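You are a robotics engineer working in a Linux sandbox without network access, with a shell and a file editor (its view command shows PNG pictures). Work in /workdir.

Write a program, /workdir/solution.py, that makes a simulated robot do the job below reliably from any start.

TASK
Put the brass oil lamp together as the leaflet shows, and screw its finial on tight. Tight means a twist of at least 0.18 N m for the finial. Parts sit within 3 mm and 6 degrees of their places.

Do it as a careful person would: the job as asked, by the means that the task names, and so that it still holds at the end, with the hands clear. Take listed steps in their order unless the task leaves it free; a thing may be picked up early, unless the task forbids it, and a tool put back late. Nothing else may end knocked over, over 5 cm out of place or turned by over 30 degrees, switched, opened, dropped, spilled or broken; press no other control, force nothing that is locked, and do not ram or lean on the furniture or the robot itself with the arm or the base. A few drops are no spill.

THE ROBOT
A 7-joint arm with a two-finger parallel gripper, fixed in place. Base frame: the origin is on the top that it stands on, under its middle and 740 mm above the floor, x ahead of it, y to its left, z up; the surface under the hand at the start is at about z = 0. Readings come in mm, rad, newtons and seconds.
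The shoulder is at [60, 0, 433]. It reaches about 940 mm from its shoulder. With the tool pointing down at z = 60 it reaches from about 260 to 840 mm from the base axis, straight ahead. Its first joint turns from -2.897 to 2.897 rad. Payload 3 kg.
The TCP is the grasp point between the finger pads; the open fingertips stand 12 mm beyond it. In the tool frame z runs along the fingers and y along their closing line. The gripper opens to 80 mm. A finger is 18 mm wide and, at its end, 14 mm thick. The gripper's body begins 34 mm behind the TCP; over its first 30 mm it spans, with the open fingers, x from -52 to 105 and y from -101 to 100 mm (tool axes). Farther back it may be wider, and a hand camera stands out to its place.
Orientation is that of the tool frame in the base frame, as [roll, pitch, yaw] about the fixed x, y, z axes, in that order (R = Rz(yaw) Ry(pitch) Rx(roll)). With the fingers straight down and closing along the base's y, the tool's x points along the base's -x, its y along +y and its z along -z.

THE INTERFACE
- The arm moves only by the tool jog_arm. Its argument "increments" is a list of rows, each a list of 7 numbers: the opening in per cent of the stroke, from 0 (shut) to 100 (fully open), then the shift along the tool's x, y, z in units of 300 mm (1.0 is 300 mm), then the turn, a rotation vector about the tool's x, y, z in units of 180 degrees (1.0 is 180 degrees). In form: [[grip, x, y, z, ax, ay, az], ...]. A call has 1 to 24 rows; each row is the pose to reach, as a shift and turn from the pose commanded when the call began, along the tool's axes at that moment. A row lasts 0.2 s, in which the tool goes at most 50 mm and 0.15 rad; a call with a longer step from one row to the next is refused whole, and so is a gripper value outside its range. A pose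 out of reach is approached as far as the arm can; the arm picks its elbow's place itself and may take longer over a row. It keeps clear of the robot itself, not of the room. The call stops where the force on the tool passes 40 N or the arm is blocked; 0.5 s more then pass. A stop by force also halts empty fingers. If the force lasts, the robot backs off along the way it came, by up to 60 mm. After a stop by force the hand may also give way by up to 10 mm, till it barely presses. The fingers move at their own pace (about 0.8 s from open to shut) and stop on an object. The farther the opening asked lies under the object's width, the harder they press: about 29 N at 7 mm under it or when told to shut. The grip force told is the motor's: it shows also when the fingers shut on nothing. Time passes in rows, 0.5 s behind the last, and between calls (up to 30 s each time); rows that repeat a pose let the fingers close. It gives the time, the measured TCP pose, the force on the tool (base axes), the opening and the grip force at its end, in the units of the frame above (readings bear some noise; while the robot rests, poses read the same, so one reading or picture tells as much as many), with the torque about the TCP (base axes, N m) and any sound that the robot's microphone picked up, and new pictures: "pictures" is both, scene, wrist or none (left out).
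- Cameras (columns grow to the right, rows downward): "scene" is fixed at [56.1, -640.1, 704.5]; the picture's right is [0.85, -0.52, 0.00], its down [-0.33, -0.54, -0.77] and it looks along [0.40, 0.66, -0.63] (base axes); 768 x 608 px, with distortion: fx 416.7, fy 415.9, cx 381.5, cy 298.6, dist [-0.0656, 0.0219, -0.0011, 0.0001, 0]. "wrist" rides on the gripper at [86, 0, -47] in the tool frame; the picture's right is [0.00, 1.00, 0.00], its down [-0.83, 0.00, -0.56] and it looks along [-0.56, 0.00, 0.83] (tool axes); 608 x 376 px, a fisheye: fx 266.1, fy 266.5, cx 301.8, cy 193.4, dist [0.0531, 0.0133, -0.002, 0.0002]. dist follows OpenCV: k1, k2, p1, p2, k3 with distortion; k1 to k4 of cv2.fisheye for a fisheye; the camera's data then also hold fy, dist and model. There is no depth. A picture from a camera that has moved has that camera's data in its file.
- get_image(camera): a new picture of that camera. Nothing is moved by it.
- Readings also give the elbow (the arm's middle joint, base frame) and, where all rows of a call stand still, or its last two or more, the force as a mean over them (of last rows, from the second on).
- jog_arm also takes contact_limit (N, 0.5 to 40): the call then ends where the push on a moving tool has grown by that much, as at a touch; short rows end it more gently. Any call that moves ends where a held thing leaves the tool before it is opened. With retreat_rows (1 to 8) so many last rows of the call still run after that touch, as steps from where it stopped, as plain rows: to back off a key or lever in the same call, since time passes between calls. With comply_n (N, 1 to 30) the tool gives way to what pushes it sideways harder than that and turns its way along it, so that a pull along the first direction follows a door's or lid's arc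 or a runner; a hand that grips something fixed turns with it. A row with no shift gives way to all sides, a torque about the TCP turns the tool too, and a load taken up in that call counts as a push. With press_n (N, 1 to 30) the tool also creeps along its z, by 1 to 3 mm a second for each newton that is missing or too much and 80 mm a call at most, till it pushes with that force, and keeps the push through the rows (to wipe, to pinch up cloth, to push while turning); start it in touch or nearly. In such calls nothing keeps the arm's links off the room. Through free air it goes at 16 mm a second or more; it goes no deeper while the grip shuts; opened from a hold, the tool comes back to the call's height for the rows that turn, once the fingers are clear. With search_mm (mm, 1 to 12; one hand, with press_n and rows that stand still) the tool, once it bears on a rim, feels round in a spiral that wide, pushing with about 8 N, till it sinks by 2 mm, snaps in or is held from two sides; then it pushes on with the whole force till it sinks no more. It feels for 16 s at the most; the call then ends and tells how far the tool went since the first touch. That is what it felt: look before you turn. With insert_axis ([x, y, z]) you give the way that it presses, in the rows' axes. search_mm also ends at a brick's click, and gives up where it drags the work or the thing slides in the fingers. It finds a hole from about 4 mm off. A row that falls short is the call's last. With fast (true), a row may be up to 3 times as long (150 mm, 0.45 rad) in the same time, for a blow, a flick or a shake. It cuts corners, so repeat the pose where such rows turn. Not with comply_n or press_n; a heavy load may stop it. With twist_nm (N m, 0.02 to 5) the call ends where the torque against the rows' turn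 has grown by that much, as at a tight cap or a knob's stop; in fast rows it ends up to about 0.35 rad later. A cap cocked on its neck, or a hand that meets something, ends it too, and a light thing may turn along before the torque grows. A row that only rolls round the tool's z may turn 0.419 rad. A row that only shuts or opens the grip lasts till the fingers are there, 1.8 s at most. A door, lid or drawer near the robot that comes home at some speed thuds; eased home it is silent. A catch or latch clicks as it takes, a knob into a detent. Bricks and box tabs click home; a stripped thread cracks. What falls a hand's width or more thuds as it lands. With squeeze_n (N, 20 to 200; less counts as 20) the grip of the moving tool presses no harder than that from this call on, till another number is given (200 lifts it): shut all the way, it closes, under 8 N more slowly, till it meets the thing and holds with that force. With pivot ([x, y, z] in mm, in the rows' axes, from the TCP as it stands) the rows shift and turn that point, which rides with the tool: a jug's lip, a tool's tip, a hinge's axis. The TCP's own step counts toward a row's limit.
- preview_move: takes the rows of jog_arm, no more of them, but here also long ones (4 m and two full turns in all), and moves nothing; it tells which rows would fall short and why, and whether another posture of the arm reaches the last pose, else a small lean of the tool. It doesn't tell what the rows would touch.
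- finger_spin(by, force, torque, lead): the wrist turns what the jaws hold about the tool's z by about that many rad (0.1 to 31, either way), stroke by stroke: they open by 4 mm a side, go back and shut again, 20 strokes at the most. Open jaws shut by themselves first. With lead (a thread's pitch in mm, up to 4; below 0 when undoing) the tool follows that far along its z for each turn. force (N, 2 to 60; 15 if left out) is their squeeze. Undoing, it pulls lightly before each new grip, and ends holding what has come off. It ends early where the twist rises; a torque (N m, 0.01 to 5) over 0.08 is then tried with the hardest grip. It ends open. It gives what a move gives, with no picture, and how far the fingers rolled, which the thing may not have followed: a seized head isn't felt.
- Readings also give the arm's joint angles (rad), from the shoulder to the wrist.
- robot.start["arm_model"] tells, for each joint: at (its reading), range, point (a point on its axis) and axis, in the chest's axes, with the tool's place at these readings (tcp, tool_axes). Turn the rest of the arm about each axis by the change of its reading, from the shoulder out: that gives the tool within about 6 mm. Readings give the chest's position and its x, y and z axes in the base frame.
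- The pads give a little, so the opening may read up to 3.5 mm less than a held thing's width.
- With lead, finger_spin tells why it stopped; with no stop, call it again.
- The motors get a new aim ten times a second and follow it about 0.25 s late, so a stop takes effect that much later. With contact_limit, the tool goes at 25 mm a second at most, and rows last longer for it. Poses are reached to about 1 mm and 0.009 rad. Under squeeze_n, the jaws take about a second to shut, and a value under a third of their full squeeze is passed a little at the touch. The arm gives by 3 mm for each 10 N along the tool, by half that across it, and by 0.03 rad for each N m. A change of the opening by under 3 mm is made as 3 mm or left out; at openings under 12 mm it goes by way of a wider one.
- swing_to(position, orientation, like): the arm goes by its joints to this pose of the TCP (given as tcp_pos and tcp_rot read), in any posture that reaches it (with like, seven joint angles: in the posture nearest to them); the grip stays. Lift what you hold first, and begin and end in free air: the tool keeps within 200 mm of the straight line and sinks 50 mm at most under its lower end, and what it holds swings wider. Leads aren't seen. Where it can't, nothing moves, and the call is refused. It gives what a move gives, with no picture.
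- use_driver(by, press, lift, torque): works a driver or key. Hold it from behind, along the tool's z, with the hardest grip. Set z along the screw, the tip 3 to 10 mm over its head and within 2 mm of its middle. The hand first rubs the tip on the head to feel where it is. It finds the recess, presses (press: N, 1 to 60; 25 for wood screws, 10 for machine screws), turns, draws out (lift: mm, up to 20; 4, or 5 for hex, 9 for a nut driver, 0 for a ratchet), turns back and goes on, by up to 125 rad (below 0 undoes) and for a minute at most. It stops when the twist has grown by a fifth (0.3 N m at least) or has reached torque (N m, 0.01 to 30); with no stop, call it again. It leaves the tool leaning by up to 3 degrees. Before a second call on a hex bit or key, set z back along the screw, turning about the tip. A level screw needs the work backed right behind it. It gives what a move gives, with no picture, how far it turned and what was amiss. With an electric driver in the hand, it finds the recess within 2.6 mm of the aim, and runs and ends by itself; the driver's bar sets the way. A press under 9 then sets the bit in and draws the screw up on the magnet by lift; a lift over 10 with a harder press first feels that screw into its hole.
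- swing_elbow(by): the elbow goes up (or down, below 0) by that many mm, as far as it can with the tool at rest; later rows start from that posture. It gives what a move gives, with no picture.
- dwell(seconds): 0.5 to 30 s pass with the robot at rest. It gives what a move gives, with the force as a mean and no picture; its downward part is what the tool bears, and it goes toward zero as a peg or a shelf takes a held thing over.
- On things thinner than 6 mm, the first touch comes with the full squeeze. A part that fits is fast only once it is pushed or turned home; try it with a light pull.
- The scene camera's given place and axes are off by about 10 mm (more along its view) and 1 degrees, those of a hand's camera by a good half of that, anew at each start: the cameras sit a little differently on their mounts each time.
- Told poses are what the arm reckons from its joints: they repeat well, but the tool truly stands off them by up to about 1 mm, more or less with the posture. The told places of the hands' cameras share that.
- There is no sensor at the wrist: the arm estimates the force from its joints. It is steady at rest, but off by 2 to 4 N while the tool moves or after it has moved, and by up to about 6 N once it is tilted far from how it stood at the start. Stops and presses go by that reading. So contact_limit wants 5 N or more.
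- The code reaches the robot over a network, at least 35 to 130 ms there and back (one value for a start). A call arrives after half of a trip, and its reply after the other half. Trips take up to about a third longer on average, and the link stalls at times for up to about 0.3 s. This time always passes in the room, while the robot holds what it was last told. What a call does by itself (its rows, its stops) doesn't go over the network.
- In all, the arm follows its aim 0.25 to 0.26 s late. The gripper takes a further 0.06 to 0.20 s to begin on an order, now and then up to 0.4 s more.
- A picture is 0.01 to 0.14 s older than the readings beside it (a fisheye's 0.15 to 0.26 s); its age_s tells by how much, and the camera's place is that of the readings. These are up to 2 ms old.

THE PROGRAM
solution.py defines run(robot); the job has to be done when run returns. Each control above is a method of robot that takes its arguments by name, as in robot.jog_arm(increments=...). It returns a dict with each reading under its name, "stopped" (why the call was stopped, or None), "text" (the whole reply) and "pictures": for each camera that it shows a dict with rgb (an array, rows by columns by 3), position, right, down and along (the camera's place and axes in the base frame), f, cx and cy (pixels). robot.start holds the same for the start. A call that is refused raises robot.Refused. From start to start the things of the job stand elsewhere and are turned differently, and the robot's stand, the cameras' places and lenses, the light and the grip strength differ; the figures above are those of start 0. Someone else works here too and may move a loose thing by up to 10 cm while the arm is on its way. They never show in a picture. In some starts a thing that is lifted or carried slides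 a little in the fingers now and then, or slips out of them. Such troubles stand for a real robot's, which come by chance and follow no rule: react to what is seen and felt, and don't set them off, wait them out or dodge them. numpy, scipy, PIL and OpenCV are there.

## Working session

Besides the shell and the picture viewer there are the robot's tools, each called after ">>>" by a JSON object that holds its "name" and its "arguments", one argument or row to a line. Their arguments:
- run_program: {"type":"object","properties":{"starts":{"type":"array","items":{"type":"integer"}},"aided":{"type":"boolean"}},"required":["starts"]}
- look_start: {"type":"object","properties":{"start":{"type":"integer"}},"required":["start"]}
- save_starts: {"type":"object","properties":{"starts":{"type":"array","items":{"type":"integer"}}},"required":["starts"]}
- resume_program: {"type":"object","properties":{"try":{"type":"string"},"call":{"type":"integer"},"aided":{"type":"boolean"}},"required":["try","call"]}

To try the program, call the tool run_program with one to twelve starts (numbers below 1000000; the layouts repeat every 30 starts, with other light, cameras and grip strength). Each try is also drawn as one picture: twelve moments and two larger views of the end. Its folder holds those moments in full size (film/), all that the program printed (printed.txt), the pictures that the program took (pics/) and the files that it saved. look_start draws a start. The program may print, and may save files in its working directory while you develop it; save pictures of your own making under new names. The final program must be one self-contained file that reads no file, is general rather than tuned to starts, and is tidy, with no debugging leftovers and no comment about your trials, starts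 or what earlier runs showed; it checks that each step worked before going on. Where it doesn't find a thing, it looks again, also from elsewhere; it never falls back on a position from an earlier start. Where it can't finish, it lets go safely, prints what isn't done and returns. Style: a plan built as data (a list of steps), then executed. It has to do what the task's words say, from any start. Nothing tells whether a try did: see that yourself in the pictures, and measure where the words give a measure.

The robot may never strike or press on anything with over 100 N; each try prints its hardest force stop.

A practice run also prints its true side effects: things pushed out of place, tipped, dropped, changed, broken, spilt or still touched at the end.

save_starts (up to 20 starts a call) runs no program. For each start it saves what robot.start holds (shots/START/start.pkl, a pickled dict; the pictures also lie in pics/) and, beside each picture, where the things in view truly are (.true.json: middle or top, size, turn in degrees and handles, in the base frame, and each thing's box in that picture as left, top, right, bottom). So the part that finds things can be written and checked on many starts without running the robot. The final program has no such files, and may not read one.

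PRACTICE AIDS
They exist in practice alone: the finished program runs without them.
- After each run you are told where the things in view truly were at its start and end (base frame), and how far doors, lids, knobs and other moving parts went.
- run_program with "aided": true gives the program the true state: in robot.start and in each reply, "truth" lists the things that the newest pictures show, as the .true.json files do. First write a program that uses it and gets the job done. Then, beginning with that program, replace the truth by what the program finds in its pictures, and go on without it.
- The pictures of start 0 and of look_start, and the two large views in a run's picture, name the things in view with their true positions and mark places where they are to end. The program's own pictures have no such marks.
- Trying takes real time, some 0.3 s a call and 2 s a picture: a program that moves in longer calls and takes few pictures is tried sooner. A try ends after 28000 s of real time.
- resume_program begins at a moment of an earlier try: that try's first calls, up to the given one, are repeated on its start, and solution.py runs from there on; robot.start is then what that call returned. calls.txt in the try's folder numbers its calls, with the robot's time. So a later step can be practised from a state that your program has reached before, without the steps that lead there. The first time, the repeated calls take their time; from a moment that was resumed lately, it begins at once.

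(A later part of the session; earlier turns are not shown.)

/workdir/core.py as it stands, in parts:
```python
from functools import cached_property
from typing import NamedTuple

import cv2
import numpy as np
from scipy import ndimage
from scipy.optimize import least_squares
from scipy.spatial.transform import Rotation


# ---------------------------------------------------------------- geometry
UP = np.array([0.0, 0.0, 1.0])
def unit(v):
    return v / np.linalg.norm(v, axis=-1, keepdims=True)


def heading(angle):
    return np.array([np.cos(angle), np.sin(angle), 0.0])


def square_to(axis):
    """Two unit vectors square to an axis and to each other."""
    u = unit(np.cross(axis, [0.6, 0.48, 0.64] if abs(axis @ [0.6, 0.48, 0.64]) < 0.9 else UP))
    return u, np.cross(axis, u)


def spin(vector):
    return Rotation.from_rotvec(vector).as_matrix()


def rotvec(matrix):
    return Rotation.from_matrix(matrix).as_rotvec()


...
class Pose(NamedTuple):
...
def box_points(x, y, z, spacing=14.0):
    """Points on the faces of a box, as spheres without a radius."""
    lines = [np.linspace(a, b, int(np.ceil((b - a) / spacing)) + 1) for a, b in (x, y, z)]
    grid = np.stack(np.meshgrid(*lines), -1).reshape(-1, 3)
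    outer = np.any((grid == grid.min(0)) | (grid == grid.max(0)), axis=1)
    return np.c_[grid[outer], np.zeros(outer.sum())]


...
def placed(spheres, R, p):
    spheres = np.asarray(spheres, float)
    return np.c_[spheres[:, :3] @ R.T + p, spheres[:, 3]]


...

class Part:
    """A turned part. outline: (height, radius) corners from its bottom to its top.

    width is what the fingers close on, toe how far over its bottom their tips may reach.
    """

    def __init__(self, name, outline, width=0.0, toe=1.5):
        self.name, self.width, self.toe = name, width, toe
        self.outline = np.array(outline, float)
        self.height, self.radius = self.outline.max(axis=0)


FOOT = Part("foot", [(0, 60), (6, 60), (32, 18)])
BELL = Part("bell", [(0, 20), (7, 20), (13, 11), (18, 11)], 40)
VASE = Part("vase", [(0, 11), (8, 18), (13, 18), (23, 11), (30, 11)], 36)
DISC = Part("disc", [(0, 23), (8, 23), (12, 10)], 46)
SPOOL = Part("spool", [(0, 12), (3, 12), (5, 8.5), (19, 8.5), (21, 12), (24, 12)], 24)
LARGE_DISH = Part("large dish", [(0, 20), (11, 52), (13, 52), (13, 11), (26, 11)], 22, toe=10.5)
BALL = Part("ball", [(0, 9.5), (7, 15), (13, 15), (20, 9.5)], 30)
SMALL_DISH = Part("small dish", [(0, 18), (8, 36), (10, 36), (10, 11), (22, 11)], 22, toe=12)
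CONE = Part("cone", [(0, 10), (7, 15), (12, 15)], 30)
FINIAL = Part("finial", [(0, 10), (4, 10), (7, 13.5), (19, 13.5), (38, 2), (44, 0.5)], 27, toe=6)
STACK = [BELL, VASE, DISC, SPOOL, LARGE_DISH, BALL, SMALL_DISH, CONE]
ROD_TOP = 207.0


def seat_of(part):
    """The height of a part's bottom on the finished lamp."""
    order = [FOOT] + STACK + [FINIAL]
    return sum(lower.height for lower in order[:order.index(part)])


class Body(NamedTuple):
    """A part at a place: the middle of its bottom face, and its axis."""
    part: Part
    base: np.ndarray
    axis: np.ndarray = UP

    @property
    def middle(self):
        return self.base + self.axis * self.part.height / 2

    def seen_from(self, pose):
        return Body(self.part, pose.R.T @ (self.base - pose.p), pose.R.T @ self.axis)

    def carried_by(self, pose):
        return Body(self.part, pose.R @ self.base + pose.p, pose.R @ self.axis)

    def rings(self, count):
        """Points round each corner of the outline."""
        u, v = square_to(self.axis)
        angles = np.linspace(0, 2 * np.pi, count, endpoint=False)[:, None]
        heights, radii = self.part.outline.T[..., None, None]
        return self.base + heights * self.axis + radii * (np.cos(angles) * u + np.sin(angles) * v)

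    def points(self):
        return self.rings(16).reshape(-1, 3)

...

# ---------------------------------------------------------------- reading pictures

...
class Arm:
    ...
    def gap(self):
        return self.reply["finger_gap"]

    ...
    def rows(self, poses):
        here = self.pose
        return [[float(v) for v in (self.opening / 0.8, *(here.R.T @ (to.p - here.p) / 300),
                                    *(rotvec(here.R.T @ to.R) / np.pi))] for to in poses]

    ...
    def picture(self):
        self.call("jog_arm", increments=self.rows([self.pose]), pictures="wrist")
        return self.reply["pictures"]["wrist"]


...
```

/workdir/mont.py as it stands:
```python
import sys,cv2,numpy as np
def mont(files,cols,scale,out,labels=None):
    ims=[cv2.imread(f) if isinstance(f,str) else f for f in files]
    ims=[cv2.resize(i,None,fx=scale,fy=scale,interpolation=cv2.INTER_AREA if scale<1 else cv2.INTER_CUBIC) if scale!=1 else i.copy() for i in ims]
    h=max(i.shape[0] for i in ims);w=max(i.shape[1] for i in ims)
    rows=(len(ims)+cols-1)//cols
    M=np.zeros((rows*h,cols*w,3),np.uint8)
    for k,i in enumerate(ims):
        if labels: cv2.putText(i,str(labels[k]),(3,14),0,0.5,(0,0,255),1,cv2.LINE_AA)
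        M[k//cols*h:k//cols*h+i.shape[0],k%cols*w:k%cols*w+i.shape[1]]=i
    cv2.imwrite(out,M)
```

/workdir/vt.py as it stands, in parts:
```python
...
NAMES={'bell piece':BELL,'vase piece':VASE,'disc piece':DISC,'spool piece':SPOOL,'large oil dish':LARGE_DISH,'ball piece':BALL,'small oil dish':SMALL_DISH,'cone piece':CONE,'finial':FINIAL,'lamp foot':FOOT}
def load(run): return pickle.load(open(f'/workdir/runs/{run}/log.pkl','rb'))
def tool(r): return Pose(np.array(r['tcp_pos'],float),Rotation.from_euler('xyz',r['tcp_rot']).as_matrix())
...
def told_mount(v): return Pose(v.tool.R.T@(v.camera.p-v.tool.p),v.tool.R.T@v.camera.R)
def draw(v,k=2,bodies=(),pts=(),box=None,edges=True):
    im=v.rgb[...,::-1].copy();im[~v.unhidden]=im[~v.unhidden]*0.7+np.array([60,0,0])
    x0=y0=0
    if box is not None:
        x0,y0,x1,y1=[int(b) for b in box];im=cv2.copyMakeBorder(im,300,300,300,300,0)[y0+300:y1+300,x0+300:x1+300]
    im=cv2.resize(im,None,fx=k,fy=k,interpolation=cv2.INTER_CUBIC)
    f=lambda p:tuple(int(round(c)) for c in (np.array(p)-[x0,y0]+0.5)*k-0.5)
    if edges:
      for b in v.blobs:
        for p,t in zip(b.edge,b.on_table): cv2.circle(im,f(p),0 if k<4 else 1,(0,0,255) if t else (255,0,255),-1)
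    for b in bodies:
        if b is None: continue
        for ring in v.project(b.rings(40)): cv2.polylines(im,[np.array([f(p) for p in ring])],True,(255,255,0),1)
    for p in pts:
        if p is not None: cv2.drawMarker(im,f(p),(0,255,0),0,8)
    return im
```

View /workdir/tmp/m.png

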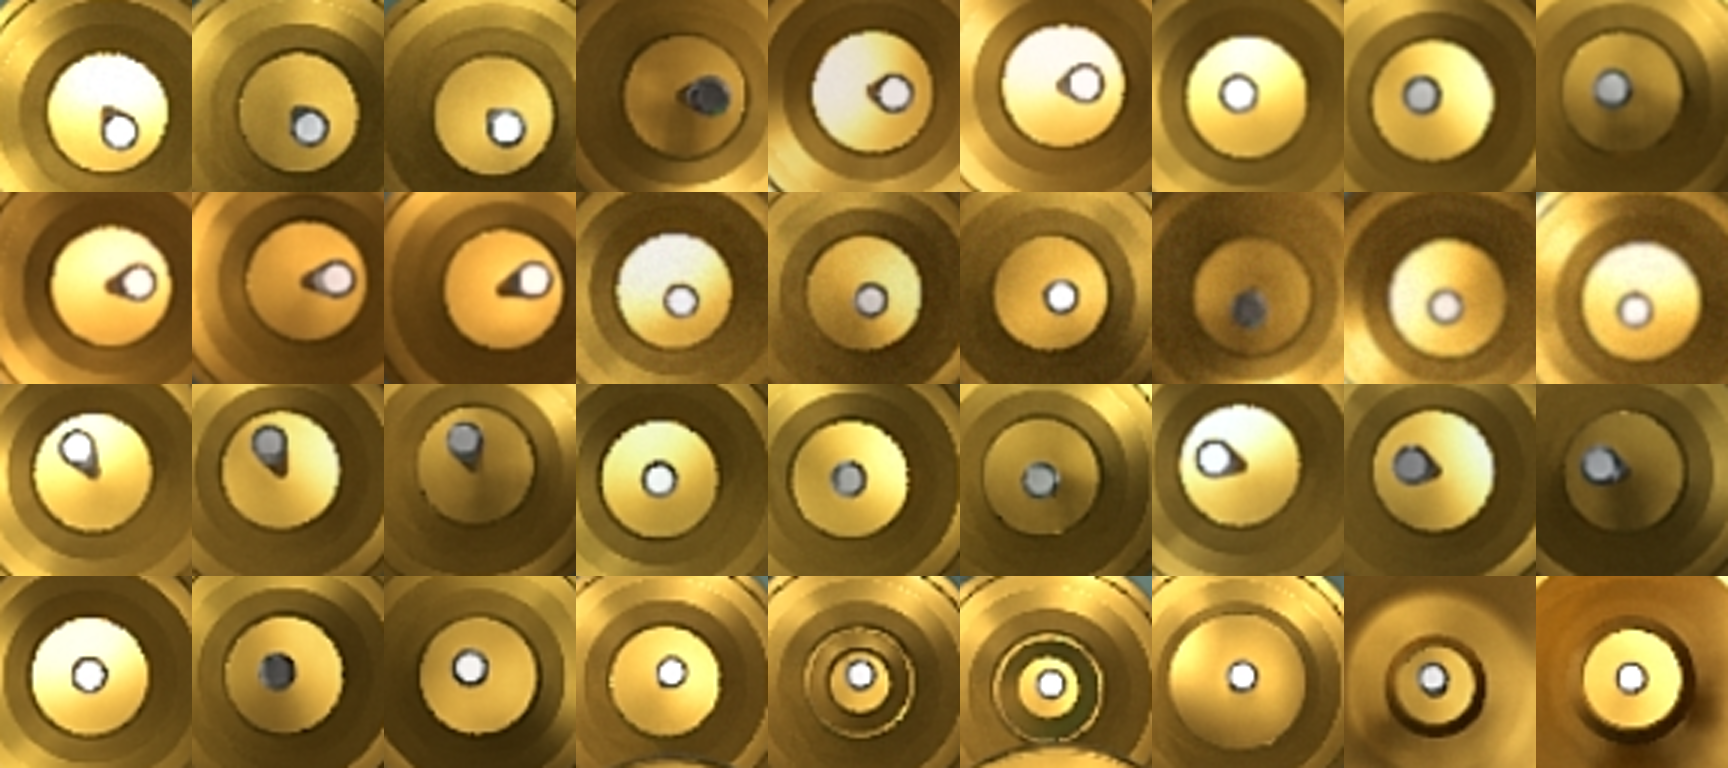

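```bash
cd /workdir && python - <<'E'
s=open('src/c_parts.py').read()
a=s.index('class Part:');b=s.index('def seat_of')
s=s[:a]+'''class Part:
    """A turned part. outline: (height, radius) corners from its bottom to its top.

    width is what the fingers close on, toe how far over its bottom their tips may reach.
    """

    def __init__(self, name, outline, width=0.0, toe=1.5):
        self.name, self.width, self.toe = name, width, toe
        self.outline = np.array(outline, float)
        self.height, self.radius = self.outline.max(axis=0)

    @cached_property
    def rests(self):
        """The ways in which it can rest on the table, upright first."""
        heights = np.linspace(0, self.height, 100)
        centre = np.array([np.average(heights, weights=np.interp(heights, *self.outline.T) ** 2), 0])
        corners = np.vstack([self.outline, self.outline * [1, -1]])
        corners = corners[ConvexHull(corners).vertices]
        rests = []
        for a, b in zip(corners, np.roll(corners, -1, axis=0)):
            along = unit(b - a)
            down = np.array([along[1], -along[0]])
            if down[1] >= 0 and a @ along < centre @ along < b @ along and np.linalg.norm(b - a) > 2:
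                rests.append(Rest(self, np.arccos(-down[0]), (a - [self.height / 2, 0]) @ down))
        even = np.allclose(self.outline, self.outline[::-1] * [-1, 1] + [self.height, 0])
        return sorted((rest for rest in rests if rest.lean < 1.6 or not even), key=lambda rest: rest.lean)


class Rest(NamedTuple):
    """A way of resting: the lean of the part's axis from upright, and the height of its middle."""
    part: Part
    lean: float
    height: float

    def at(self, x, y, azimuth=0.0):
        axis = np.sin(self.lean) * heading(azimuth) + np.cos(self.lean) * UP
        return Body(self.part, np.array([x, y, self.height]) - axis * self.part.height / 2, axis)


FOOT = Part("foot", [(0, 60), (5, 60), (11, 51), (32, 20)])
BELL = Part("bell", [(0, 20), (7, 20), (13, 12.3), (18, 11)], 40)
VASE = Part("vase", [(0, 11.5), (7.5, 18), (12, 18), (22.7, 10.3), (30, 10)], 36)
DISC = Part("disc", [(0, 23), (8, 23), (12, 5)], 46)
SPOOL = Part("spool", [(0, 12), (2.2, 12), (5, 8), (19, 8), (21.8, 12), (24, 12)], 24)
LARGE_DISH = Part("large dish", [(0, 23), (11.4, 52), (13.8, 52), (13.9, 11), (26, 11)], 22, toe=10.5)
BALL = Part("ball", [(0, 9.3), (8.5, 15), (11.5, 15), (20, 9.3)], 30)
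SMALL_DISH = Part("small dish", [(0, 15), (7, 36), (9.6, 36), (9.7, 11), (22, 11)], 22, toe=12)
CONE = Part("cone", [(0, 11), (6, 15), (12, 15)], 30)
FINIAL = Part("finial", [(0, 10), (3, 9.7), (8, 13.5), (16, 13.5), (36.2, 2.7), (44, 0.8)], 27, toe=6)
STACK = [BELL, VASE, DISC, SPOOL, LARGE_DISH, BALL, SMALL_DISH, CONE]
ROD = Part("rod", [(0, 2.5), (207, 2.5)])
BORE = 3.5


'''+s[b:]
s=s.replace('''    def seen_from(self''','''    @property
    def top(self):
        return self.base + self.axis * self.part.height

    def shifted(self, shift):
        return Body(self.part, self.base + shift, self.axis)

    def seen_from(self''')
open('src/c_parts.py','w').write(s)
open('src/a_head.py','w').write('''from functools import cached_property
from typing import NamedTuple

import cv2
import numpy as np
from scipy import ndimage
from scipy.optimize import least_squares, linear_sum_assignment
from scipy.spatial import ConvexHull
from scipy.spatial.transform import Rotation
''')
E
cat > src/d_see.py <<'E'


# ---------------------------------------------------------------- reading pictures

TABLE_COLOUR = np.array([0.78, 1.0, 0.87])
EDGE_INSET = 0.4


def sample(image, pixels):
    """Values of a one-channel image between its pixels."""
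    return ndimage.map_coordinates(image, [pixels[..., 1], pixels[..., 0]], order=1, mode="nearest")


def is_green(rgb):
    r, g, b = np.moveaxis(rgb, -1, 0)
    return (r < 0.92 * g) & (r > 0.6 * g) & (b > 0.72 * g) & (b < 1.05 * g) & (g > 12)


def circle(centre, axis, radius, count):
    u, v = square_to(axis)
    angles = np.linspace(0, 2 * np.pi, count, endpoint=False)[:, None]
    return centre + radius * (np.cos(angles) * u + np.sin(angles) * v)


def thinned(points, count):
    return points[::len(points) // count + 1]


class Blob(NamedTuple):
    """A brass patch: points on its outline, and which of them border on the table."""
    edge: np.ndarray
    on_table: np.ndarray


class View:
    """A picture, sorted by colour, and the camera that took it."""

    def __init__(self, picture, tool=None, opening=0.0):
        self.tool, self.opening = tool, opening
        self.camera = Pose(np.array(picture["position"], float),
                           np.column_stack([picture[axis] for axis in ("right", "down", "along")]))
        self.focus = np.array([picture["f"], picture["fy"]])
        self.centre = np.array([picture["cx"], picture["cy"]])
        self.fisheye, self.dist = picture["model"] == "fisheye", picture["dist"]
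        self.rgb = picture["rgb"]
        self.size = np.array(self.rgb.shape[1::-1])

        rgb = cv2.GaussianBlur(self.rgb.astype(np.float32), (0, 0), 0.7)
        glare = np.minimum(rgb[..., 0], rgb[..., 1]) > 225
        smooth = cv2.GaussianBlur(rgb, (0, 0), 1.0)
        green = is_green(smooth)
        if green.mean() > 0.03:
            table = np.median(smooth[green], axis=0)
            gain = (TABLE_COLOUR * table[1] / table).astype(np.float32)
            rgb, smooth = rgb * gain, smooth * gain
        r, g, b = np.moveaxis(rgb, -1, 0)
        yellow = r - 0.9 * b
        purity = yellow / (r + g + b + 12)
        brass = (((purity > 0.16) | (yellow > 60)) & (g > 0.4 * r) & (r > 0.72 * g)
                 & (b < 0.68 * g + 0.2 * (g - 150).clip(0)))
        brass = ndimage.binary_opening(brass, np.ones((2, 2)))
        glare &= ndimage.binary_dilation(brass, iterations=8)
        self.brass = brass | glare
        self.green = is_green(smooth)
        self.light = r + g
        self.blobs = self.trace([np.where(glare, 0.25, purity), np.where(glare, 120, yellow)])

    def mount_at(self, mount):
        self.camera = Pose(self.tool.p + self.tool.R @ mount.p, self.tool.R @ mount.R)

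    def project(self, points):
        x, y, z = np.moveaxis((points - self.camera.p) @ self.camera.R, -1, 0)
        k = self.dist
        if self.fisheye:
            radius = np.hypot(x, y) + 1e-9
            angle = np.minimum(np.arctan2(radius, z), 1.8)
            scale = angle * np.polyval([*k[3::-1], 1], angle ** 2) / radius
        else:
            depth = np.maximum(z, 0.5 * np.hypot(x, y)) + 1e-9
            scale = np.polyval([k[1], k[0], 1], (x * x + y * y) / depth ** 2) / depth
        return np.stack([x * scale, y * scale], axis=-1) * self.focus + self.centre

    def on_level(self, pixels, height):
        """Where the rays through these pixels meet a level plane."""
        flat = (pixels - self.centre) / self.focus
        bent = np.linalg.norm(flat, axis=-1, keepdims=True) + 1e-9
        plain = bent
        for _ in range(6):
            plain = bent / np.polyval([*(self.dist[3::-1] if self.fisheye else self.dist[1::-1]), 1], plain ** 2)
        angle = plain if self.fisheye else np.arctan(plain)
        rays = np.concatenate([flat / bent * np.sin(angle), np.cos(angle)], axis=-1) @ self.camera.R.T
        return self.camera.p + rays * (self.camera.p[2] - height) / np.maximum(-rays[..., 2:], 1e-3)

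    def distance_to(self, point):
        return np.linalg.norm(point - self.camera.p)

    def lookup(self, image, pixels):
        """An image's values at the nearest pixels; 0 outside it."""
        column, row = np.moveaxis(np.clip(pixels.round().astype(int), 0, self.size - 1), -1, 0)
        return image[row, column] * np.all((pixels >= 0) & (pixels < self.size), axis=-1)

    def cover(self, shapes, margin=0):
        """The pixels covered by convex shapes, each given by points in the room."""
        mask = np.zeros(self.size[::-1], np.uint8)
        for points in shapes:
            cv2.fillConvexPoly(mask, cv2.convexHull((16 * self.project(points)).astype(np.int32)), 1, shift=4)
        return cv2.dilate(mask, cv2.getStructuringElement(cv2.MORPH_ELLIPSE, (2 * margin + 1,) * 2)) > 0

    def silhouette(self, bodies, margin=0):
        return self.cover([piece for body in bodies for piece in body.slices()], margin)

    def unhidden(self, bodies=()):
        """The pixels that are taken up neither by the lens's rim, nor the hand, nor these bodies."""
        half = self.opening / 2
        boxes = [box_points((-21, 21), (y, y + 26), (-40, -35)) for y in range(-104, 104, 26)]
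        for side in ([1, 1, 1, 1], [1, -1, 1, 1]):
            boxes += [box_points((-10, 10), (half - 1, half + 15), (-8, 13.5)) * side,
                      box_points((-11, 11), (half + 2, half + 28), (-35, -8)) * side]
        mask = np.zeros(self.size[::-1], np.uint8)
        cv2.circle(mask, tuple(int(v) for v in self.centre), 300, 1, -1)
        cv2.rectangle(mask, (0, 0), tuple(int(v) for v in self.size - 1), 0, 6)
        hand = self.cover(placed(box, self.tool.R, self.tool.p)[:, :3] for box in boxes)
        return (mask > 0) & ~hand & ~self.silhouette(bodies, 3)

    def trace(self, images):
        """The brass patches, their borders moved to where each image is halfway between in and out."""
        blobs, steps = [], np.linspace(-2.4, 2.4, 25)
        for contour in cv2.findContours(self.brass.astype(np.uint8), cv2.RETR_EXTERNAL, cv2.CHAIN_APPROX_NONE)[0]:
            if cv2.contourArea(contour) < 25:
                continue
            edge = contour[:, 0].astype(float)
            tangent = ndimage.gaussian_filter1d(edge, 2.0, axis=0, order=1, mode="wrap")
            outward = unit(np.c_[-tangent[:, 1], tangent[:, 0]] + 1e-9)
            for image in images:
                values = sample(image, edge[:, None] + steps[:, None] * outward[:, None])
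                inner, outer = values[:, 1:5].mean(axis=1, keepdims=True), values[:, -3:].mean(axis=1, keepdims=True)
                share = np.clip((values - outer) / np.maximum(inner - outer, 1e-3), 0, 1)
                share[:, :3] = 1
                edge = edge + (0.2 * share.sum(axis=1, keepdims=True) - 2.5) * outward
            on_table = self.lookup(self.green, edge + 3.5 * outward) | self.lookup(self.green, edge + 6 * outward)
            blobs.append(Blob(edge + EDGE_INSET * outward, on_table))
        return blobs

    def round_spot(self, centre, axis, radius, reach):
        """The pixel at the middle of a small round face or hole, or None.

        It is looked for up to reach (mm) from centre, in the plane square to the axis.
        """
        step = 0.2
        line = np.arange(-reach - 2 * radius, reach + 2 * radius, step)
        u, v = square_to(axis)
        plane = centre + line[None, :, None] * u + line[:, None, None] * v
        patch = cv2.remap(np.sqrt(self.rgb.astype(np.float32)), self.project(plane).astype(np.float32), None,
                          cv2.INTER_CUBIC)
        dv, du = np.gradient(cv2.GaussianBlur(patch, (0, 0), 1.0), step, axis=(0, 1))
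        grain = np.sum((du + 1j * dv) ** 2, axis=2)
        grain /= np.abs(grain) + 4 * np.sqrt(np.abs(grain)) + 1
        span = np.arange(-int(1.8 * radius / step), int(1.8 * radius / step) + 1) * step
        offsets = span[None, :] + 1j * span[:, None]
        band = np.exp(-0.5 * ((np.abs(offsets) - radius) / 0.45) ** 2)
        ring = band / band.sum() * np.exp(2j * np.angle(offsets))
        score = cv2.filter2D(grain.real, -1, ring.real) + cv2.filter2D(grain.imag, -1, ring.imag)
        best = np.argmax(np.where(np.hypot(*np.meshgrid(line, line)) <= reach, score, 0))
        self.last_score = score.flat[best]
        if score.flat[best] < 0.15:
            return None
        patches = ndimage.label(score > 0.8 * score.flat[best])[0]
        weights = (patches == patches.flat[best]) * (score - 0.8 * score.flat[best])
        return self.project(np.tensordot(weights / weights.sum(), plane, 2))


def outline_distance(view, body, pixels):
    """How far (in pixels) each pixel lies outside the body's outline in a view; below 0 is inside."""
    rings = view.project(body.rings(40))
    distance = np.full(len(pixels), np.inf)
    for pair in zip(rings, rings[1:]):
        points = np.vstack(pair)
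        hull = points[cv2.convexHull(points.astype(np.float32), returnPoints=False)[:, 0]]
        sides = np.diff(hull, axis=0, append=hull[:1])
        normals = sides[:, ::-1] * [1, -1] / (np.hypot(*sides.T)[:, None] + 1e-12)
        distance = np.minimum(distance, (pixels @ normals.T - np.sum(normals * hull, axis=1)).max(axis=1))
    return distance


def settle(misfit, count, rounds=8):
    """The few numbers that bring misfit(numbers) to 0, with little heed for outliers."""
    numbers = np.zeros(count)
    for k in range(rounds):
        errors = misfit(numbers)
        slopes = np.column_stack([(misfit(numbers + 0.05 * e) - errors) / 0.05 for e in np.eye(count)])
        weighted = slopes.T / (1 + (errors / max(1.0, 6 * 0.5 ** k)) ** 2)
        step = -np.linalg.solve(weighted @ slopes + 0.05 * np.eye(count), weighted @ errors)
        numbers += np.clip(step, -8, 8)
        if k >= 2 and np.abs(step).max() < 0.05:
            break
    return numbers


class Fit(NamedTuple):
    """A body laid over a brass patch; a cost below 0 speaks for it."""
    body: Body
    cost: float


def fit_rest(view, edge, rest):
    """The place and turn in which a part, resting in this way, best explains an outline."""
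    part, level = rest.part, view.on_level(edge, rest.height)
    middle = (level.min(axis=0) + level.max(axis=0)) / 2
    turning = 0.1 < rest.lean < 3.0

    def body(numbers, azimuth):
        return rest.at(*(middle[:2] + numbers[:2]), azimuth + numbers[2] / 20 if turning else 0.0)

    def roughly(azimuth):
        return np.abs(outline_distance(view, body(np.zeros(3), azimuth), edge)).mean()

    def fitted(azimuth):
        numbers = settle(lambda x: outline_distance(view, body(x, azimuth), edge), 3 if turning else 2)
        found = body(numbers, azimuth)
        misfit = np.log1p((outline_distance(view, found, edge) / 0.8) ** 2).mean()
        return Fit(found, min(misfit + bore_doubt(view, found) - 1.3, 1.0))

    azimuths = sorted(np.arange(12) * np.pi / 6 if turning else [0.0], key=roughly)
    if roughly(azimuths[0]) * view.distance_to(middle) / view.focus[0] > 5 + 0.1 * part.radius:
        return Fit(body(np.zeros(3), azimuths[0]), 1.0)
    return min(map(fitted, azimuths[:3]), key=lambda fit: fit.cost)


def bore_doubt(view, body):
    """From 0, if the bore shows dark on the face that looks at the camera, to 0.8 if it does not."""
    facing = unit(view.camera.p - body.middle) @ body.axis
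    if abs(facing) < 0.45 or body.part is FOOT or (body.part is FINIAL and facing > 0):
        return 0.3
    mouth = body.top if facing > 0 else body.base
    inside, around = (sample(view.light, view.project(circle(mouth, body.axis, r, 12))).mean() for r in (1.8, 6.0))
    return 0.8 * min(inside / around, 1.0)
E
python - <<'E'
s=open('/workdir/src/c_parts.py').read()
s=s.replace('''    def points(self):
''','''    def slices(self):
        """Convex pieces, as points, that make up the body; they are short, for a lens that bends lines."""
        rings = self.rings(24)
        for a, b in zip(rings, rings[1:]):
            steps = np.linspace(a, b, int(np.linalg.norm(a[0] - b[0]) / 40) + 2)
            yield from map(np.vstack, zip(steps, steps[1:]))

    def points(self):
''')
open('/workdir/src/c_parts.py','w').write(s)
E
cat > src/f_world.py <<'E'


# ---------------------------------------------------------------- knowing the table

class Sighting:
    """The outline of one thing in one view."""

    def __init__(self, view, edge):
        self.view, self.edge, self.fits = view, thinned(edge, 60), {}

    def fit(self, rest):
        if rest not in self.fits:
            self.fits[rest] = fit_rest(self.view, self.edge, rest)
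        return self.fits[rest]


class Thing:
    """Something of brass on the table, known by its sightings."""

    def __init__(self):
        self.sightings, self.body, self.rest = [], None, None

    def cost(self, rest):
        return sum(sighting.fit(rest).cost for sighting in self.sightings[-7:])

    def take_as(self, rest):
        self.rest = rest
        self.body = self.sightings[-1].fit(rest).body


class World:
    """What the wrist camera has shown: its own mount, the loose parts, the lamp and the leaflet."""

    def __init__(self, picture, tool):
        camera = View(picture).camera
        self.mount = self.told_mount = Pose(tool.R.T @ (camera.p - tool.p), tool.R.T @ camera.R)
        self.views, self.things, self.named, self.walls = [], [], {}, []
        self.rests = {part: part.rests[:1] for part in [FOOT] + STACK} | {FINIAL: FINIAL.rests}
        self.lamp, self.stacked, self.tips = None, [], []

    def view(self, picture, tool, opening):
        view = View(picture, tool, opening)
        view.mount_at(self.mount)
        return view

    def lamp_bodies(self):
        if self.lamp is None:
            return []
        return [Body(ROD, self.lamp)] + [Body(p, self.lamp + seat_of(p) * UP) for p in [FOOT] + self.stacked]

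    def take_in(self, view, held=None):
        """Notes the things that a view shows whole, and forgets those in whose place it shows the table."""
        unhidden = view.unhidden(self.lamp_bodies() + ([] if held is None else [held.carried_by(view.tool)]))
        self.things = [thing for thing in self.things if bare_share(view, thing.body, unhidden) < 0.6]
        for blob in view.blobs:
            place = view.on_level(blob.edge.mean(axis=0), 10)
            if (blob.on_table.mean() < 0.7 or view.lookup(unhidden, blob.edge).mean() < 0.85
                    or view.distance_to(place) > min(700, 2.2 * view.camera.p[2])):
                continue
            sighting = Sighting(view, blob.edge[blob.on_table])
            rest = min((r for rests in self.rests.values() for r in rests), key=lambda r: sighting.fit(r).cost)
            body, cost = sighting.fit(rest)
            if cost < 0.2:
                thing = next((t for t in self.things if np.linalg.norm(t.body.middle - body.middle) < 28), None)
                if thing is None:
                    self.things.append(thing := Thing())
                thing.sightings.append(sighting)
                thing.take_as(rest)
        self.name_things()

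    def name_things(self):
        """Shares out the parts among the things, so that all sightings are best explained."""
        parts = list(self.rests)
        best = [[min(self.rests[part], key=thing.cost) for part in parts] for thing in self.things]
        costs = np.array([[thing.cost(rest) for rest in rests] for thing, rests in zip(self.things, best)])
        self.named = {}
        for row, column in zip(*linear_sum_assignment(np.minimum(costs, 0).reshape(-1, len(parts)))):
            if costs[row, column] < 0:
                self.things[row].take_as(best[row][column])
                self.named[parts[column]] = self.things[row]

    def calibrate(self):
        """Finds the camera's true mount: the one with which all views agree on where things are."""
        things = list(self.named.values())
        marks = [(s.view, k, thing.rest.height, s.view.project(s.fit(thing.rest).body.middle))
                 for k, thing in enumerate(things) for s in thing.sightings if s.fit(thing.rest).cost < 0]
        marks += [(view, things.index(self.named[FOOT]), ROD.height, pixel) for view, pixel in self.tips] * 2

        def mount(numbers):
            return Pose(self.told_mount.p + numbers[:3], self.told_mount.R @ spin(numbers[3:6] / 500))

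        def misfit(numbers):
            places = numbers[6:].reshape(-1, 2)
            for view in self.views:
                view.mount_at(mount(numbers))
            errors = [view.project(np.r_[places[k], height]) - pixel for view, k, height, pixel in marks]
            return np.r_[np.ravel(errors), numbers[:6] / 15]

        guess = np.r_[np.zeros(6), np.ravel([thing.body.middle[:2] for thing in things])]
        result = least_squares(misfit, guess, loss="soft_l1", f_scale=0.4, max_nfev=60)
        self.mount = mount(result.x)
        self.things, self.spread = [], np.median(np.abs(misfit(result.x)))
        for view in self.views:
            self.take_in(view)


def bare_share(view, body, unhidden):
    """The share of a body's place in which the view shows the bare table; 0 if the place is hidden."""
    if view.distance_to(body.middle) > 700:
        return 0.0
    place = view.silhouette([body])
    seen = place & unhidden
    return view.green[seen].mean() if seen.sum() > max(30, 0.25 * place.sum()) else 0.0
E
cat > mk.sh <<'E'
cd /workdir; cat src/a_head.py src/b_body.py src/c_parts.py src/d_see.py src/e_arm.py src/f_world.py > core.py
E
sh mk.sh
cat > tmp/sv.py <<'E'
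import sys;sys.path.insert(0,'/workdir')
from vt import *
import time
def survey(run,verbose=True):
    L=load(run);t0=time.time()
    r=L[0][1];W=World(r['pictures']['wrist'],tool(r));T={}
    def rep(tag):
        e={p.name:np.linalg.norm((th.body.middle-T[p])[:2]) for p,th in W.named.items() if p in T}
        if verbose: print(' ',tag,'things',len(W.things),'named',len(W.named),'maxerr %.1f'%max(e.values()),'wrong',[n for n,v in e.items() if v>25],(W.mount.p-W.told_mount.p).round(1),np.degrees(rotvec(W.told_mount.R.T@W.mount.R)).round(2),'spread %.2f'%getattr(W,'spread',0),'t %.1f'%(time.time()-t0))
    for tag,r in L:
        if tag not in('start','survey','cal'): break
        for t in r['truth']:
            if t['name'] in NAMES: T[NAMES[t['name']]]=np.array(t['centre'])
            elif t['name']=='leaflet': T['leaflet']=t
        if tag=='cal' and not hasattr(W,'spread'): rep('raw');W.calibrate();rep('first')
        v=W.view(r['pictures']['wrist'],tool(r),r['finger_gap']);W.views.append(v);W.take_in(v)
        if tag=='cal' and v.tool.p[2]<300:
            px=v.round_spot(W.named[FOOT].body.base+207*UP,UP,2.35,10)
            if verbose: print('   tip %.2f'%v.last_score,end='')
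            if px is not None: W.tips.append((v,px))
    W.calibrate();rep('final')
    return W,T
if __name__=='__main__':
    for p in [FOOT]+STACK+[FINIAL]: print(p.name,[(round(np.degrees(r.lean)),round(float(r.height),1)) for r in p.rests])
    for run in sys.argv[1:]:
        print(run);survey(run)
E
timeout 550 python tmp/sv.py 019_start{0,1,2,3,4,5,6,7,8,9} 012_start13
```

```text
foot [(0, 16.0), (180, 16.0)]
bell [(0, 9.0), (90, 20.0), (129, 14.2), (180, 9.0)]
vase [(0, 15.0), (49, 18.5), (114, 15.2), (180, 15.0)]
disc [(0, 6.0), (90, 23.0), (180, 6.0)]
spool [(0, 12.0), (90, 12.0)]
large dish [(0, 13.0), (180, 13.0)]
ball [(0, 10.0), (56, 13.3), (90, 15.0)]
small dish [(0, 11.0), (90, 36.0), (180, 11.0)]
cone [(0, 6.0), (90, 15.0), (180, 6.0)]
finial [(0, 22.0), (90, 13.5), (114, 9.8)]
019_start0
  raw things 10 named 9 maxerr 13.7 wrong [] [0. 0. 0.] [ 0. -0. -0.] spread 0.00 t 3.6
  first things 10 named 10 maxerr 2.4 wrong [] [ 2.8 -3.7  5.1] [ 0.32 -0.21  0.52] spread 0.19 t 6.6
   tip 0.54   tip 0.55   tip 0.54  final things 10 named 10 maxerr 3.6 wrong [] [ 1.9 -3.5  5. ] [ 0.39 -0.23  0.52] spread 0.21 t 15.7
019_start1
  raw things 10 named 9 maxerr 15.2 wrong [] [0. 0. 0.] [ 0. -0.  0.] spread 0.00 t 4.1
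  first things 10 named 10 maxerr 5.2 wrong [] [-4.1 -2.2  7.7] [-0.23  0.24 -1.13] spread 0.13 t 9.0
   tip 0.35   tip 0.55   tip 0.52  final things 10 named 10 maxerr 2.6 wrong [] [-4.3 -4.5  7. ] [-0.4   0.25 -0.95] spread 0.21 t 23.6
019_start2
  raw things 7 named 7 maxerr 7.0 wrong [] [0. 0. 0.] [-0. -0.  0.] spread 0.00 t 2.6
  first things 8 named 7 maxerr 3.6 wrong [] [-5.1  3.5  1.8] [ 0.15 -0.01  0.24] spread 0.10 t 5.4
   tip 0.55   tip 0.54   tip 0.47  final things 10 named 10 maxerr 2.8 wrong [] [-2.8  1.4  4.4] [-0.04 -0.03  0.53] spread 0.14 t 14.2
019_start3
  raw things 9 named 8 maxerr 7.7 wrong [] [0. 0. 0.] [ 0. -0.  0.] spread 0.00 t 3.3
  first things 9 named 9 maxerr 1.3 wrong [] [-1.  -6.2  1.5] [-0.09 -0.02 -0.17] spread 0.10 t 8.0
   tip 0.53   tip 0.55   tip 0.54  final things 10 named 10 maxerr 3.4 wrong [] [-1.1 -8.2  1.7] [-0.13  0.14 -0.07] spread 0.14 t 18.9
019_start4
  raw things 10 named 10 maxerr 5.4 wrong [] [0. 0. 0.] [ 0. -0.  0.] spread 0.00 t 4.8
  first things 10 named 10 maxerr 3.1 wrong [] [ 6.1 -2.1 -6. ] [0.01 0.61 0.1 ] spread 0.11 t 9.4
   tip 0.54   tip 0.54   tip 0.57  final things 10 named 10 maxerr 1.9 wrong [] [ 6.7 -2.8 -6.4] [-0.13  0.61  0.14] spread 0.17 t 25.2
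019_start5
  raw things 10 named 8 maxerr 10.8 wrong [] [0. 0. 0.] [-0. -0.  0.] spread 0.00 t 4.4
  first things 10 named 8 maxerr 3.3 wrong [] [ 2.5  3.1 -1.4] [ 0.22 -0.5   0.03] spread 0.10 t 9.0
   tip 0.25   tip 0.47   tip 0.46  final things 10 named 9 maxerr 1.8 wrong [] [ 4.3  0.6 -0.6] [ 0.01 -0.48  0.22] spread 0.14 t 22.1
019_start6
  raw things 9 named 9 maxerr 3.6 wrong [] [0. 0. 0.] [ 0. -0. -0.] spread 0.00 t 3.4
  first things 9 named 9 maxerr 2.0 wrong [] [-4.8  3.4 -5.1] [ 0.29 -0.34 -0.45] spread 0.10 t 6.6
   tip 0.51   tip 0.49   tip 0.41  final things 10 named 10 maxerr 2.1 wrong [] [-4.8  3.9 -4.2] [ 0.37 -0.22 -0.59] spread 0.13 t 20.3
019_start7
  raw things 10 named 10 maxerr 17.2 wrong [] [0. 0. 0.] [0. 0. 0.] spread 0.00 t 4.5
  first things 10 named 10 maxerr 2.8 wrong [] [ 1.7  0.6 -3.8] [-0.35  0.61  0.22] spread 0.08 t 8.8
   tip 0.58   tip 0.43   tip 0.38  final things 10 named 10 maxerr 3.2 wrong [] [ 3.   1.4 -2.6] [-0.47  0.73  0.02] spread 0.15 t 19.0
019_start8
  raw things 10 named 9 maxerr 11.2 wrong [] [0. 0. 0.] [ 0. -0.  0.] spread 0.00 t 3.8
  first things 10 named 10 maxerr 5.9 wrong [] [-4.9  5.6  3.9] [-0.68 -0.31 -0.41] spread 0.07 t 7.9
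   tip 0.56   tip 0.44   tip 0.41  final things 10 named 10 maxerr 2.2 wrong [] [-4.2  4.8  5.6] [-0.63 -0.24 -0.4 ] spread 0.17 t 19.7
019_start9
  raw things 10 named 10 maxerr 7.5 wrong [] [0. 0. 0.] [-0.  0. -0.] spread 0.00 t 4.4
  first things 10 named 10 maxerr 1.6 wrong [] [ 0.1  3.2 -1.4] [ 0.27 -0.2   0.66] spread 0.10 t 8.8
   tip 0.55   tip 0.40   tip 0.61  final things 10 named 10 maxerr 1.8 wrong [] [-0.6  2.3 -1.5] [ 0.4  -0.1   0.65] spread 0.14 t 20.4
012_start13
  raw things 10 named 10 maxerr 21.3 wrong [] [0. 0. 0.] [0. 0. 0.] spread 0.00 t 2.7
  first things 10 named 10 maxerr 12.5 wrong [] [ 9.3 -0.  -1.9] [-0.41  0.42  0.14] spread 0.08 t 5.1
   tip 0.52   tip 0.54   tip 0.57  final things 10 named 10 maxerr 2.6 wrong [] [  6.6  -1.3 -11.2] [-0.5   0.52  0.17] spread 0.13 t 17.2
```

```bash
cd /workdir && cat > tmp/prof2.py <<'E'
import sys;sys.path[:0]=['/workdir','/workdir/tmp']
from sv import *
from multiprocessing import Pool
import core
def one(run):
    W,T=survey(run,False);out=[]
    for tag,r in load(run)+(load('013_start13')[:4] if '13' in run else []):
        if tag.split()[0] in('look','pre','at') :
            v=W.view(r['pictures']['wrist'],tool(r),r['finger_gap']);W.take_in(v)
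            W.all=getattr(W,'all',[])+[t for t in W.named.items() if t not in getattr(W,'all',[])]
    seen=set()
    for p,th in list(W.named.items())+getattr(W,'all',[]):
        if id(th) in seen: continue
        seen.add(id(th))
        if np.linalg.norm((th.body.middle-T[p])[:2])>8: continue
        rest=p.rests[1] if p is FINIAL else p.rests[0]
        for s in th.sightings:
            f=s.fit(rest);v=s.view
            w=View.__new__(View);w.__dict__={k:getattr(v,k) for k in('camera','focus','centre','fisheye','dist')}
            out.append((run,p.name,w,s.edge,f.body.middle,np.arctan2(f.body.axis[1],f.body.axis[0]),f.cost,th.body.middle))
    return out
if __name__=='__main__':
    O=sum(Pool(2).map(one,[f'019_start{s}' for s in range(10)]+['012_start13']),[]);pickle.dump(O,open('/workdir/tmp/obs.pkl','wb'));print(len(O))
E
OMP_NUM_THREADS=1 timeout 550 python tmp/prof2.py
cat > tmp/prof3.py <<'E'
import sys;sys.path[:0]=['/workdir','/workdir/tmp']
from vt import *
O=pickle.load(open('/workdir/tmp/obs.pkl','rb'))
for p in [FOOT]+STACK+[FINIAL]:
    rest=p.rests[1] if p is FINIAL else p.rests[0];rows=[]
    for run,n,v,E,m,az,c,_ in O:
        if n!=p.name: continue
        d=outline_distance(v,rest.at(m[0],m[1],az),E);rows.append((v.distance_to(m),np.degrees(np.arccos(unit(v.camera.p-m)[2])),np.median(d),np.std(np.clip(d,-2,2)),c,int(run.split('start')[1])))
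    R=np.array(rows)
    print(p.name,len(R),'cost pct',np.percentile(R[:,4],[10,50,90,100]).round(2))
    for lo,hi in((0,250),(250,400),(400,700)):
        print('    ',lo,hi,[ (lambda S:'n%d b%.2f(%.2f) s%.2f'%(len(S),S[:,2].mean(),S[:,2].std(),S[:,3].mean()) if len(S) else '-')(R[(R[:,0]>=lo)&(R[:,0]<hi)&(R[:,1]>=a)&(R[:,1]<b)]) for a,b in((0,25),(25,45),(45,70))])
E
python tmp/prof3.py
```

```text
697
foot 85 cost pct [-0.94 -0.87 -0.75 -0.25]
     0 250 ['-', '-', '-']
     250 400 ['n35 b0.28(0.11) s0.16', 'n3 b0.02(0.08) s0.34', 'n1 b0.09(0.00) s0.75']
     400 700 ['n27 b0.28(0.08) s0.17', 'n17 b0.12(0.06) s0.21', 'n2 b0.07(0.06) s0.19']
bell 67 cost pct [-0.96 -0.85 -0.52  0.05]
     0 250 ['n3 b0.09(0.11) s0.19', '-', '-']
     250 400 ['n12 b-0.15(0.07) s0.23', 'n6 b-0.09(0.02) s0.15', '-']
     400 700 ['n21 b-0.02(0.13) s0.15', 'n19 b-0.14(0.12) s0.24', 'n6 b-0.20(0.04) s0.35']
vase 72 cost pct [-0.91 -0.74 -0.57 -0.31]
     0 250 ['n3 b-0.18(0.18) s0.20', '-', '-']
     250 400 ['n5 b-0.23(0.09) s0.24', 'n12 b-0.08(0.10) s0.30', '-']
     400 700 ['n10 b-0.18(0.10) s0.28', 'n31 b-0.01(0.09) s0.26', 'n11 b0.01(0.12) s0.25']
disc 65 cost pct [-0.8  -0.66 -0.41 -0.21]
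     0 250 ['n3 b0.20(0.07) s0.22', '-', '-']
     250 400 ['n7 b0.19(0.08) s0.44', 'n10 b-0.24(0.08) s0.31', '-']
     400 700 ['n18 b0.28(0.13) s0.28', 'n22 b-0.05(0.14) s0.37', 'n5 b-0.20(0.20) s0.19']
spool 83 cost pct [-0.92 -0.65 -0.41 -0.18]
     0 250 ['n2 b0.42(0.18) s0.32', 'n1 b-0.07(0.00) s0.28', 'n1 b-0.22(0.00) s0.33']
     250 400 ['n7 b0.37(0.16) s0.27', 'n20 b0.39(0.13) s0.22', '-']
     400 700 ['n14 b0.51(0.16) s0.23', 'n33 b0.36(0.12) s0.22', 'n5 b0.14(0.10) s0.21']
large dish 46 cost pct [-0.61 -0.37 -0.1   0.01]
     0 250 ['n1 b0.54(0.00) s0.16', '-', '-']
     250 400 ['n1 b0.66(0.00) s0.14', 'n7 b0.70(0.14) s0.20', 'n1 b0.37(0.00) s0.17']
     400 700 ['n16 b0.69(0.12) s0.21', 'n12 b0.64(0.06) s0.25', 'n8 b0.54(0.11) s0.40']
ball 79 cost pct [-0.97 -0.8  -0.65  1.  ]
     0 250 ['n2 b-0.19(0.16) s0.11', '-', '-']
     250 400 ['n12 b-0.15(0.07) s0.18', 'n14 b0.00(0.09) s0.24', '-']
     400 700 ['n18 b-0.16(0.19) s0.24', 'n27 b0.05(0.11) s0.25', 'n6 b-0.04(0.08) s0.25']
small dish 63 cost pct [-0.81 -0.56 -0.17  0.09]
     0 250 ['n1 b0.60(0.00) s0.17', 'n1 b0.24(0.00) s0.19', 'n1 b0.28(0.00) s0.25']
     250 400 ['n1 b0.57(0.00) s0.16', 'n16 b0.49(0.12) s0.14', '-']
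     400 700 ['n18 b0.65(0.17) s0.24', 'n20 b0.40(0.15) s0.28', 'n5 b0.37(0.13) s0.40']
cone 59 cost pct [-0.91 -0.76 -0.5  -0.33]
     0 250 ['n3 b-0.00(0.31) s0.19', '-', 'n2 b0.21(0.02) s0.59']
     250 400 ['n3 b0.41(0.04) s0.14', 'n6 b0.17(0.03) s0.16', 'n2 b-0.12(0.06) s0.22']
     400 700 ['n13 b0.37(0.18) s0.12', 'n19 b0.20(0.12) s0.11', 'n11 b0.02(0.16) s0.22']
finial 78 cost pct [-0.87 -0.78 -0.43 -0.33]
     0 250 ['n2 b0.21(0.21) s0.56', 'n3 b0.22(0.13) s0.60', 'n1 b0.07(0.00) s0.91']
     250 400 ['n3 b0.10(0.11) s0.49', 'n16 b0.03(0.12) s0.41', 'n1 b0.03(0.00) s0.37']
     400 700 ['n10 b0.05(0.13) s0.43', 'n31 b-0.02(0.15) s0.33', 'n10 b0.06(0.10) s0.37']
```

```bash
cd /workdir && cat > tmp/prof4.py <<'E'
import sys;sys.path[:0]=['/workdir','/workdir/tmp']
from sv import *
W,T=survey('012_start13',False);pickle.dump(W.mount,open('/workdir/tmp/mount13.pkl','wb'))
E
python tmp/prof4.py; cat > tmp/prof5.py <<'E'
import sys;sys.path[:0]=['/workdir','/workdir/tmp']
from vt import *
M=pickle.load(open('/workdir/tmp/mount13.pkl','rb'))
L=load('012_start13')+load('013_start13')+load('014_start13')
ims=[]
for i in (84,85,104,105,112,113,120,121,123):
    t,r=L[i];v=View(r['pictures']['wrist'],tool(r),r['finger_gap']);v.mount_at(M)
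    f=[t for t in r['truth'] if t['name']=='finial'][0];c=np.array(f['centre']);u=v.project(c)
    b=min(v.blobs,key=lambda b:np.linalg.norm(b.edge.mean(0)-u));E=b.edge[b.on_table]
    rest=FINIAL.rests[0 if f['tilt']<30 else 1]
    if i==123: rest=rest._replace(height=c[2])
    fit=fit_rest(v,thinned(E,80),rest);print(i,t,fit.cost,(fit.body.middle-c).round(1))
    ims.append(draw(v,4,[fit.body],box=(u[0]-62,u[1]-70,u[0]+62,u[1]+70)))
mont(ims,3,1,'/workdir/tmp/m.png')
E
sed -i 's/im\[~v.unhidden\]=im\[~v.unhidden\]\*0.7+np.array(\[60,0,0\])/m=~v.unhidden();im[m]=im[m]*0.8+np.array([40,0,0])/' vt.py; python tmp/prof5.py
```

```text
84 pre finial -0.41761411392459613 [ 0.   0.2 -0.5]
85 at finial -0.3293730360573919 [-0.7  0.2 -0.5]
104 pre finial -0.46946011852754244 [ 0.1 -0.1 -0.5]
105 at finial -0.3782677321178436 [-0.4  0.5 -0.5]
112 pre finial -0.03822215953388586 [-10.4  18.1  -0.5]
113 at finial 1.0 [-2.0906e+03  3.2229e+03 -5.0000e-01]
120 pre finial -0.6607782815872656 [0.7 0.5 0. ]
121 at finial -0.5476647619082038 [0.4 0.3 0. ]
123 lift finial -0.7358633818441904 [-0.8 -0.6  0. ]
```

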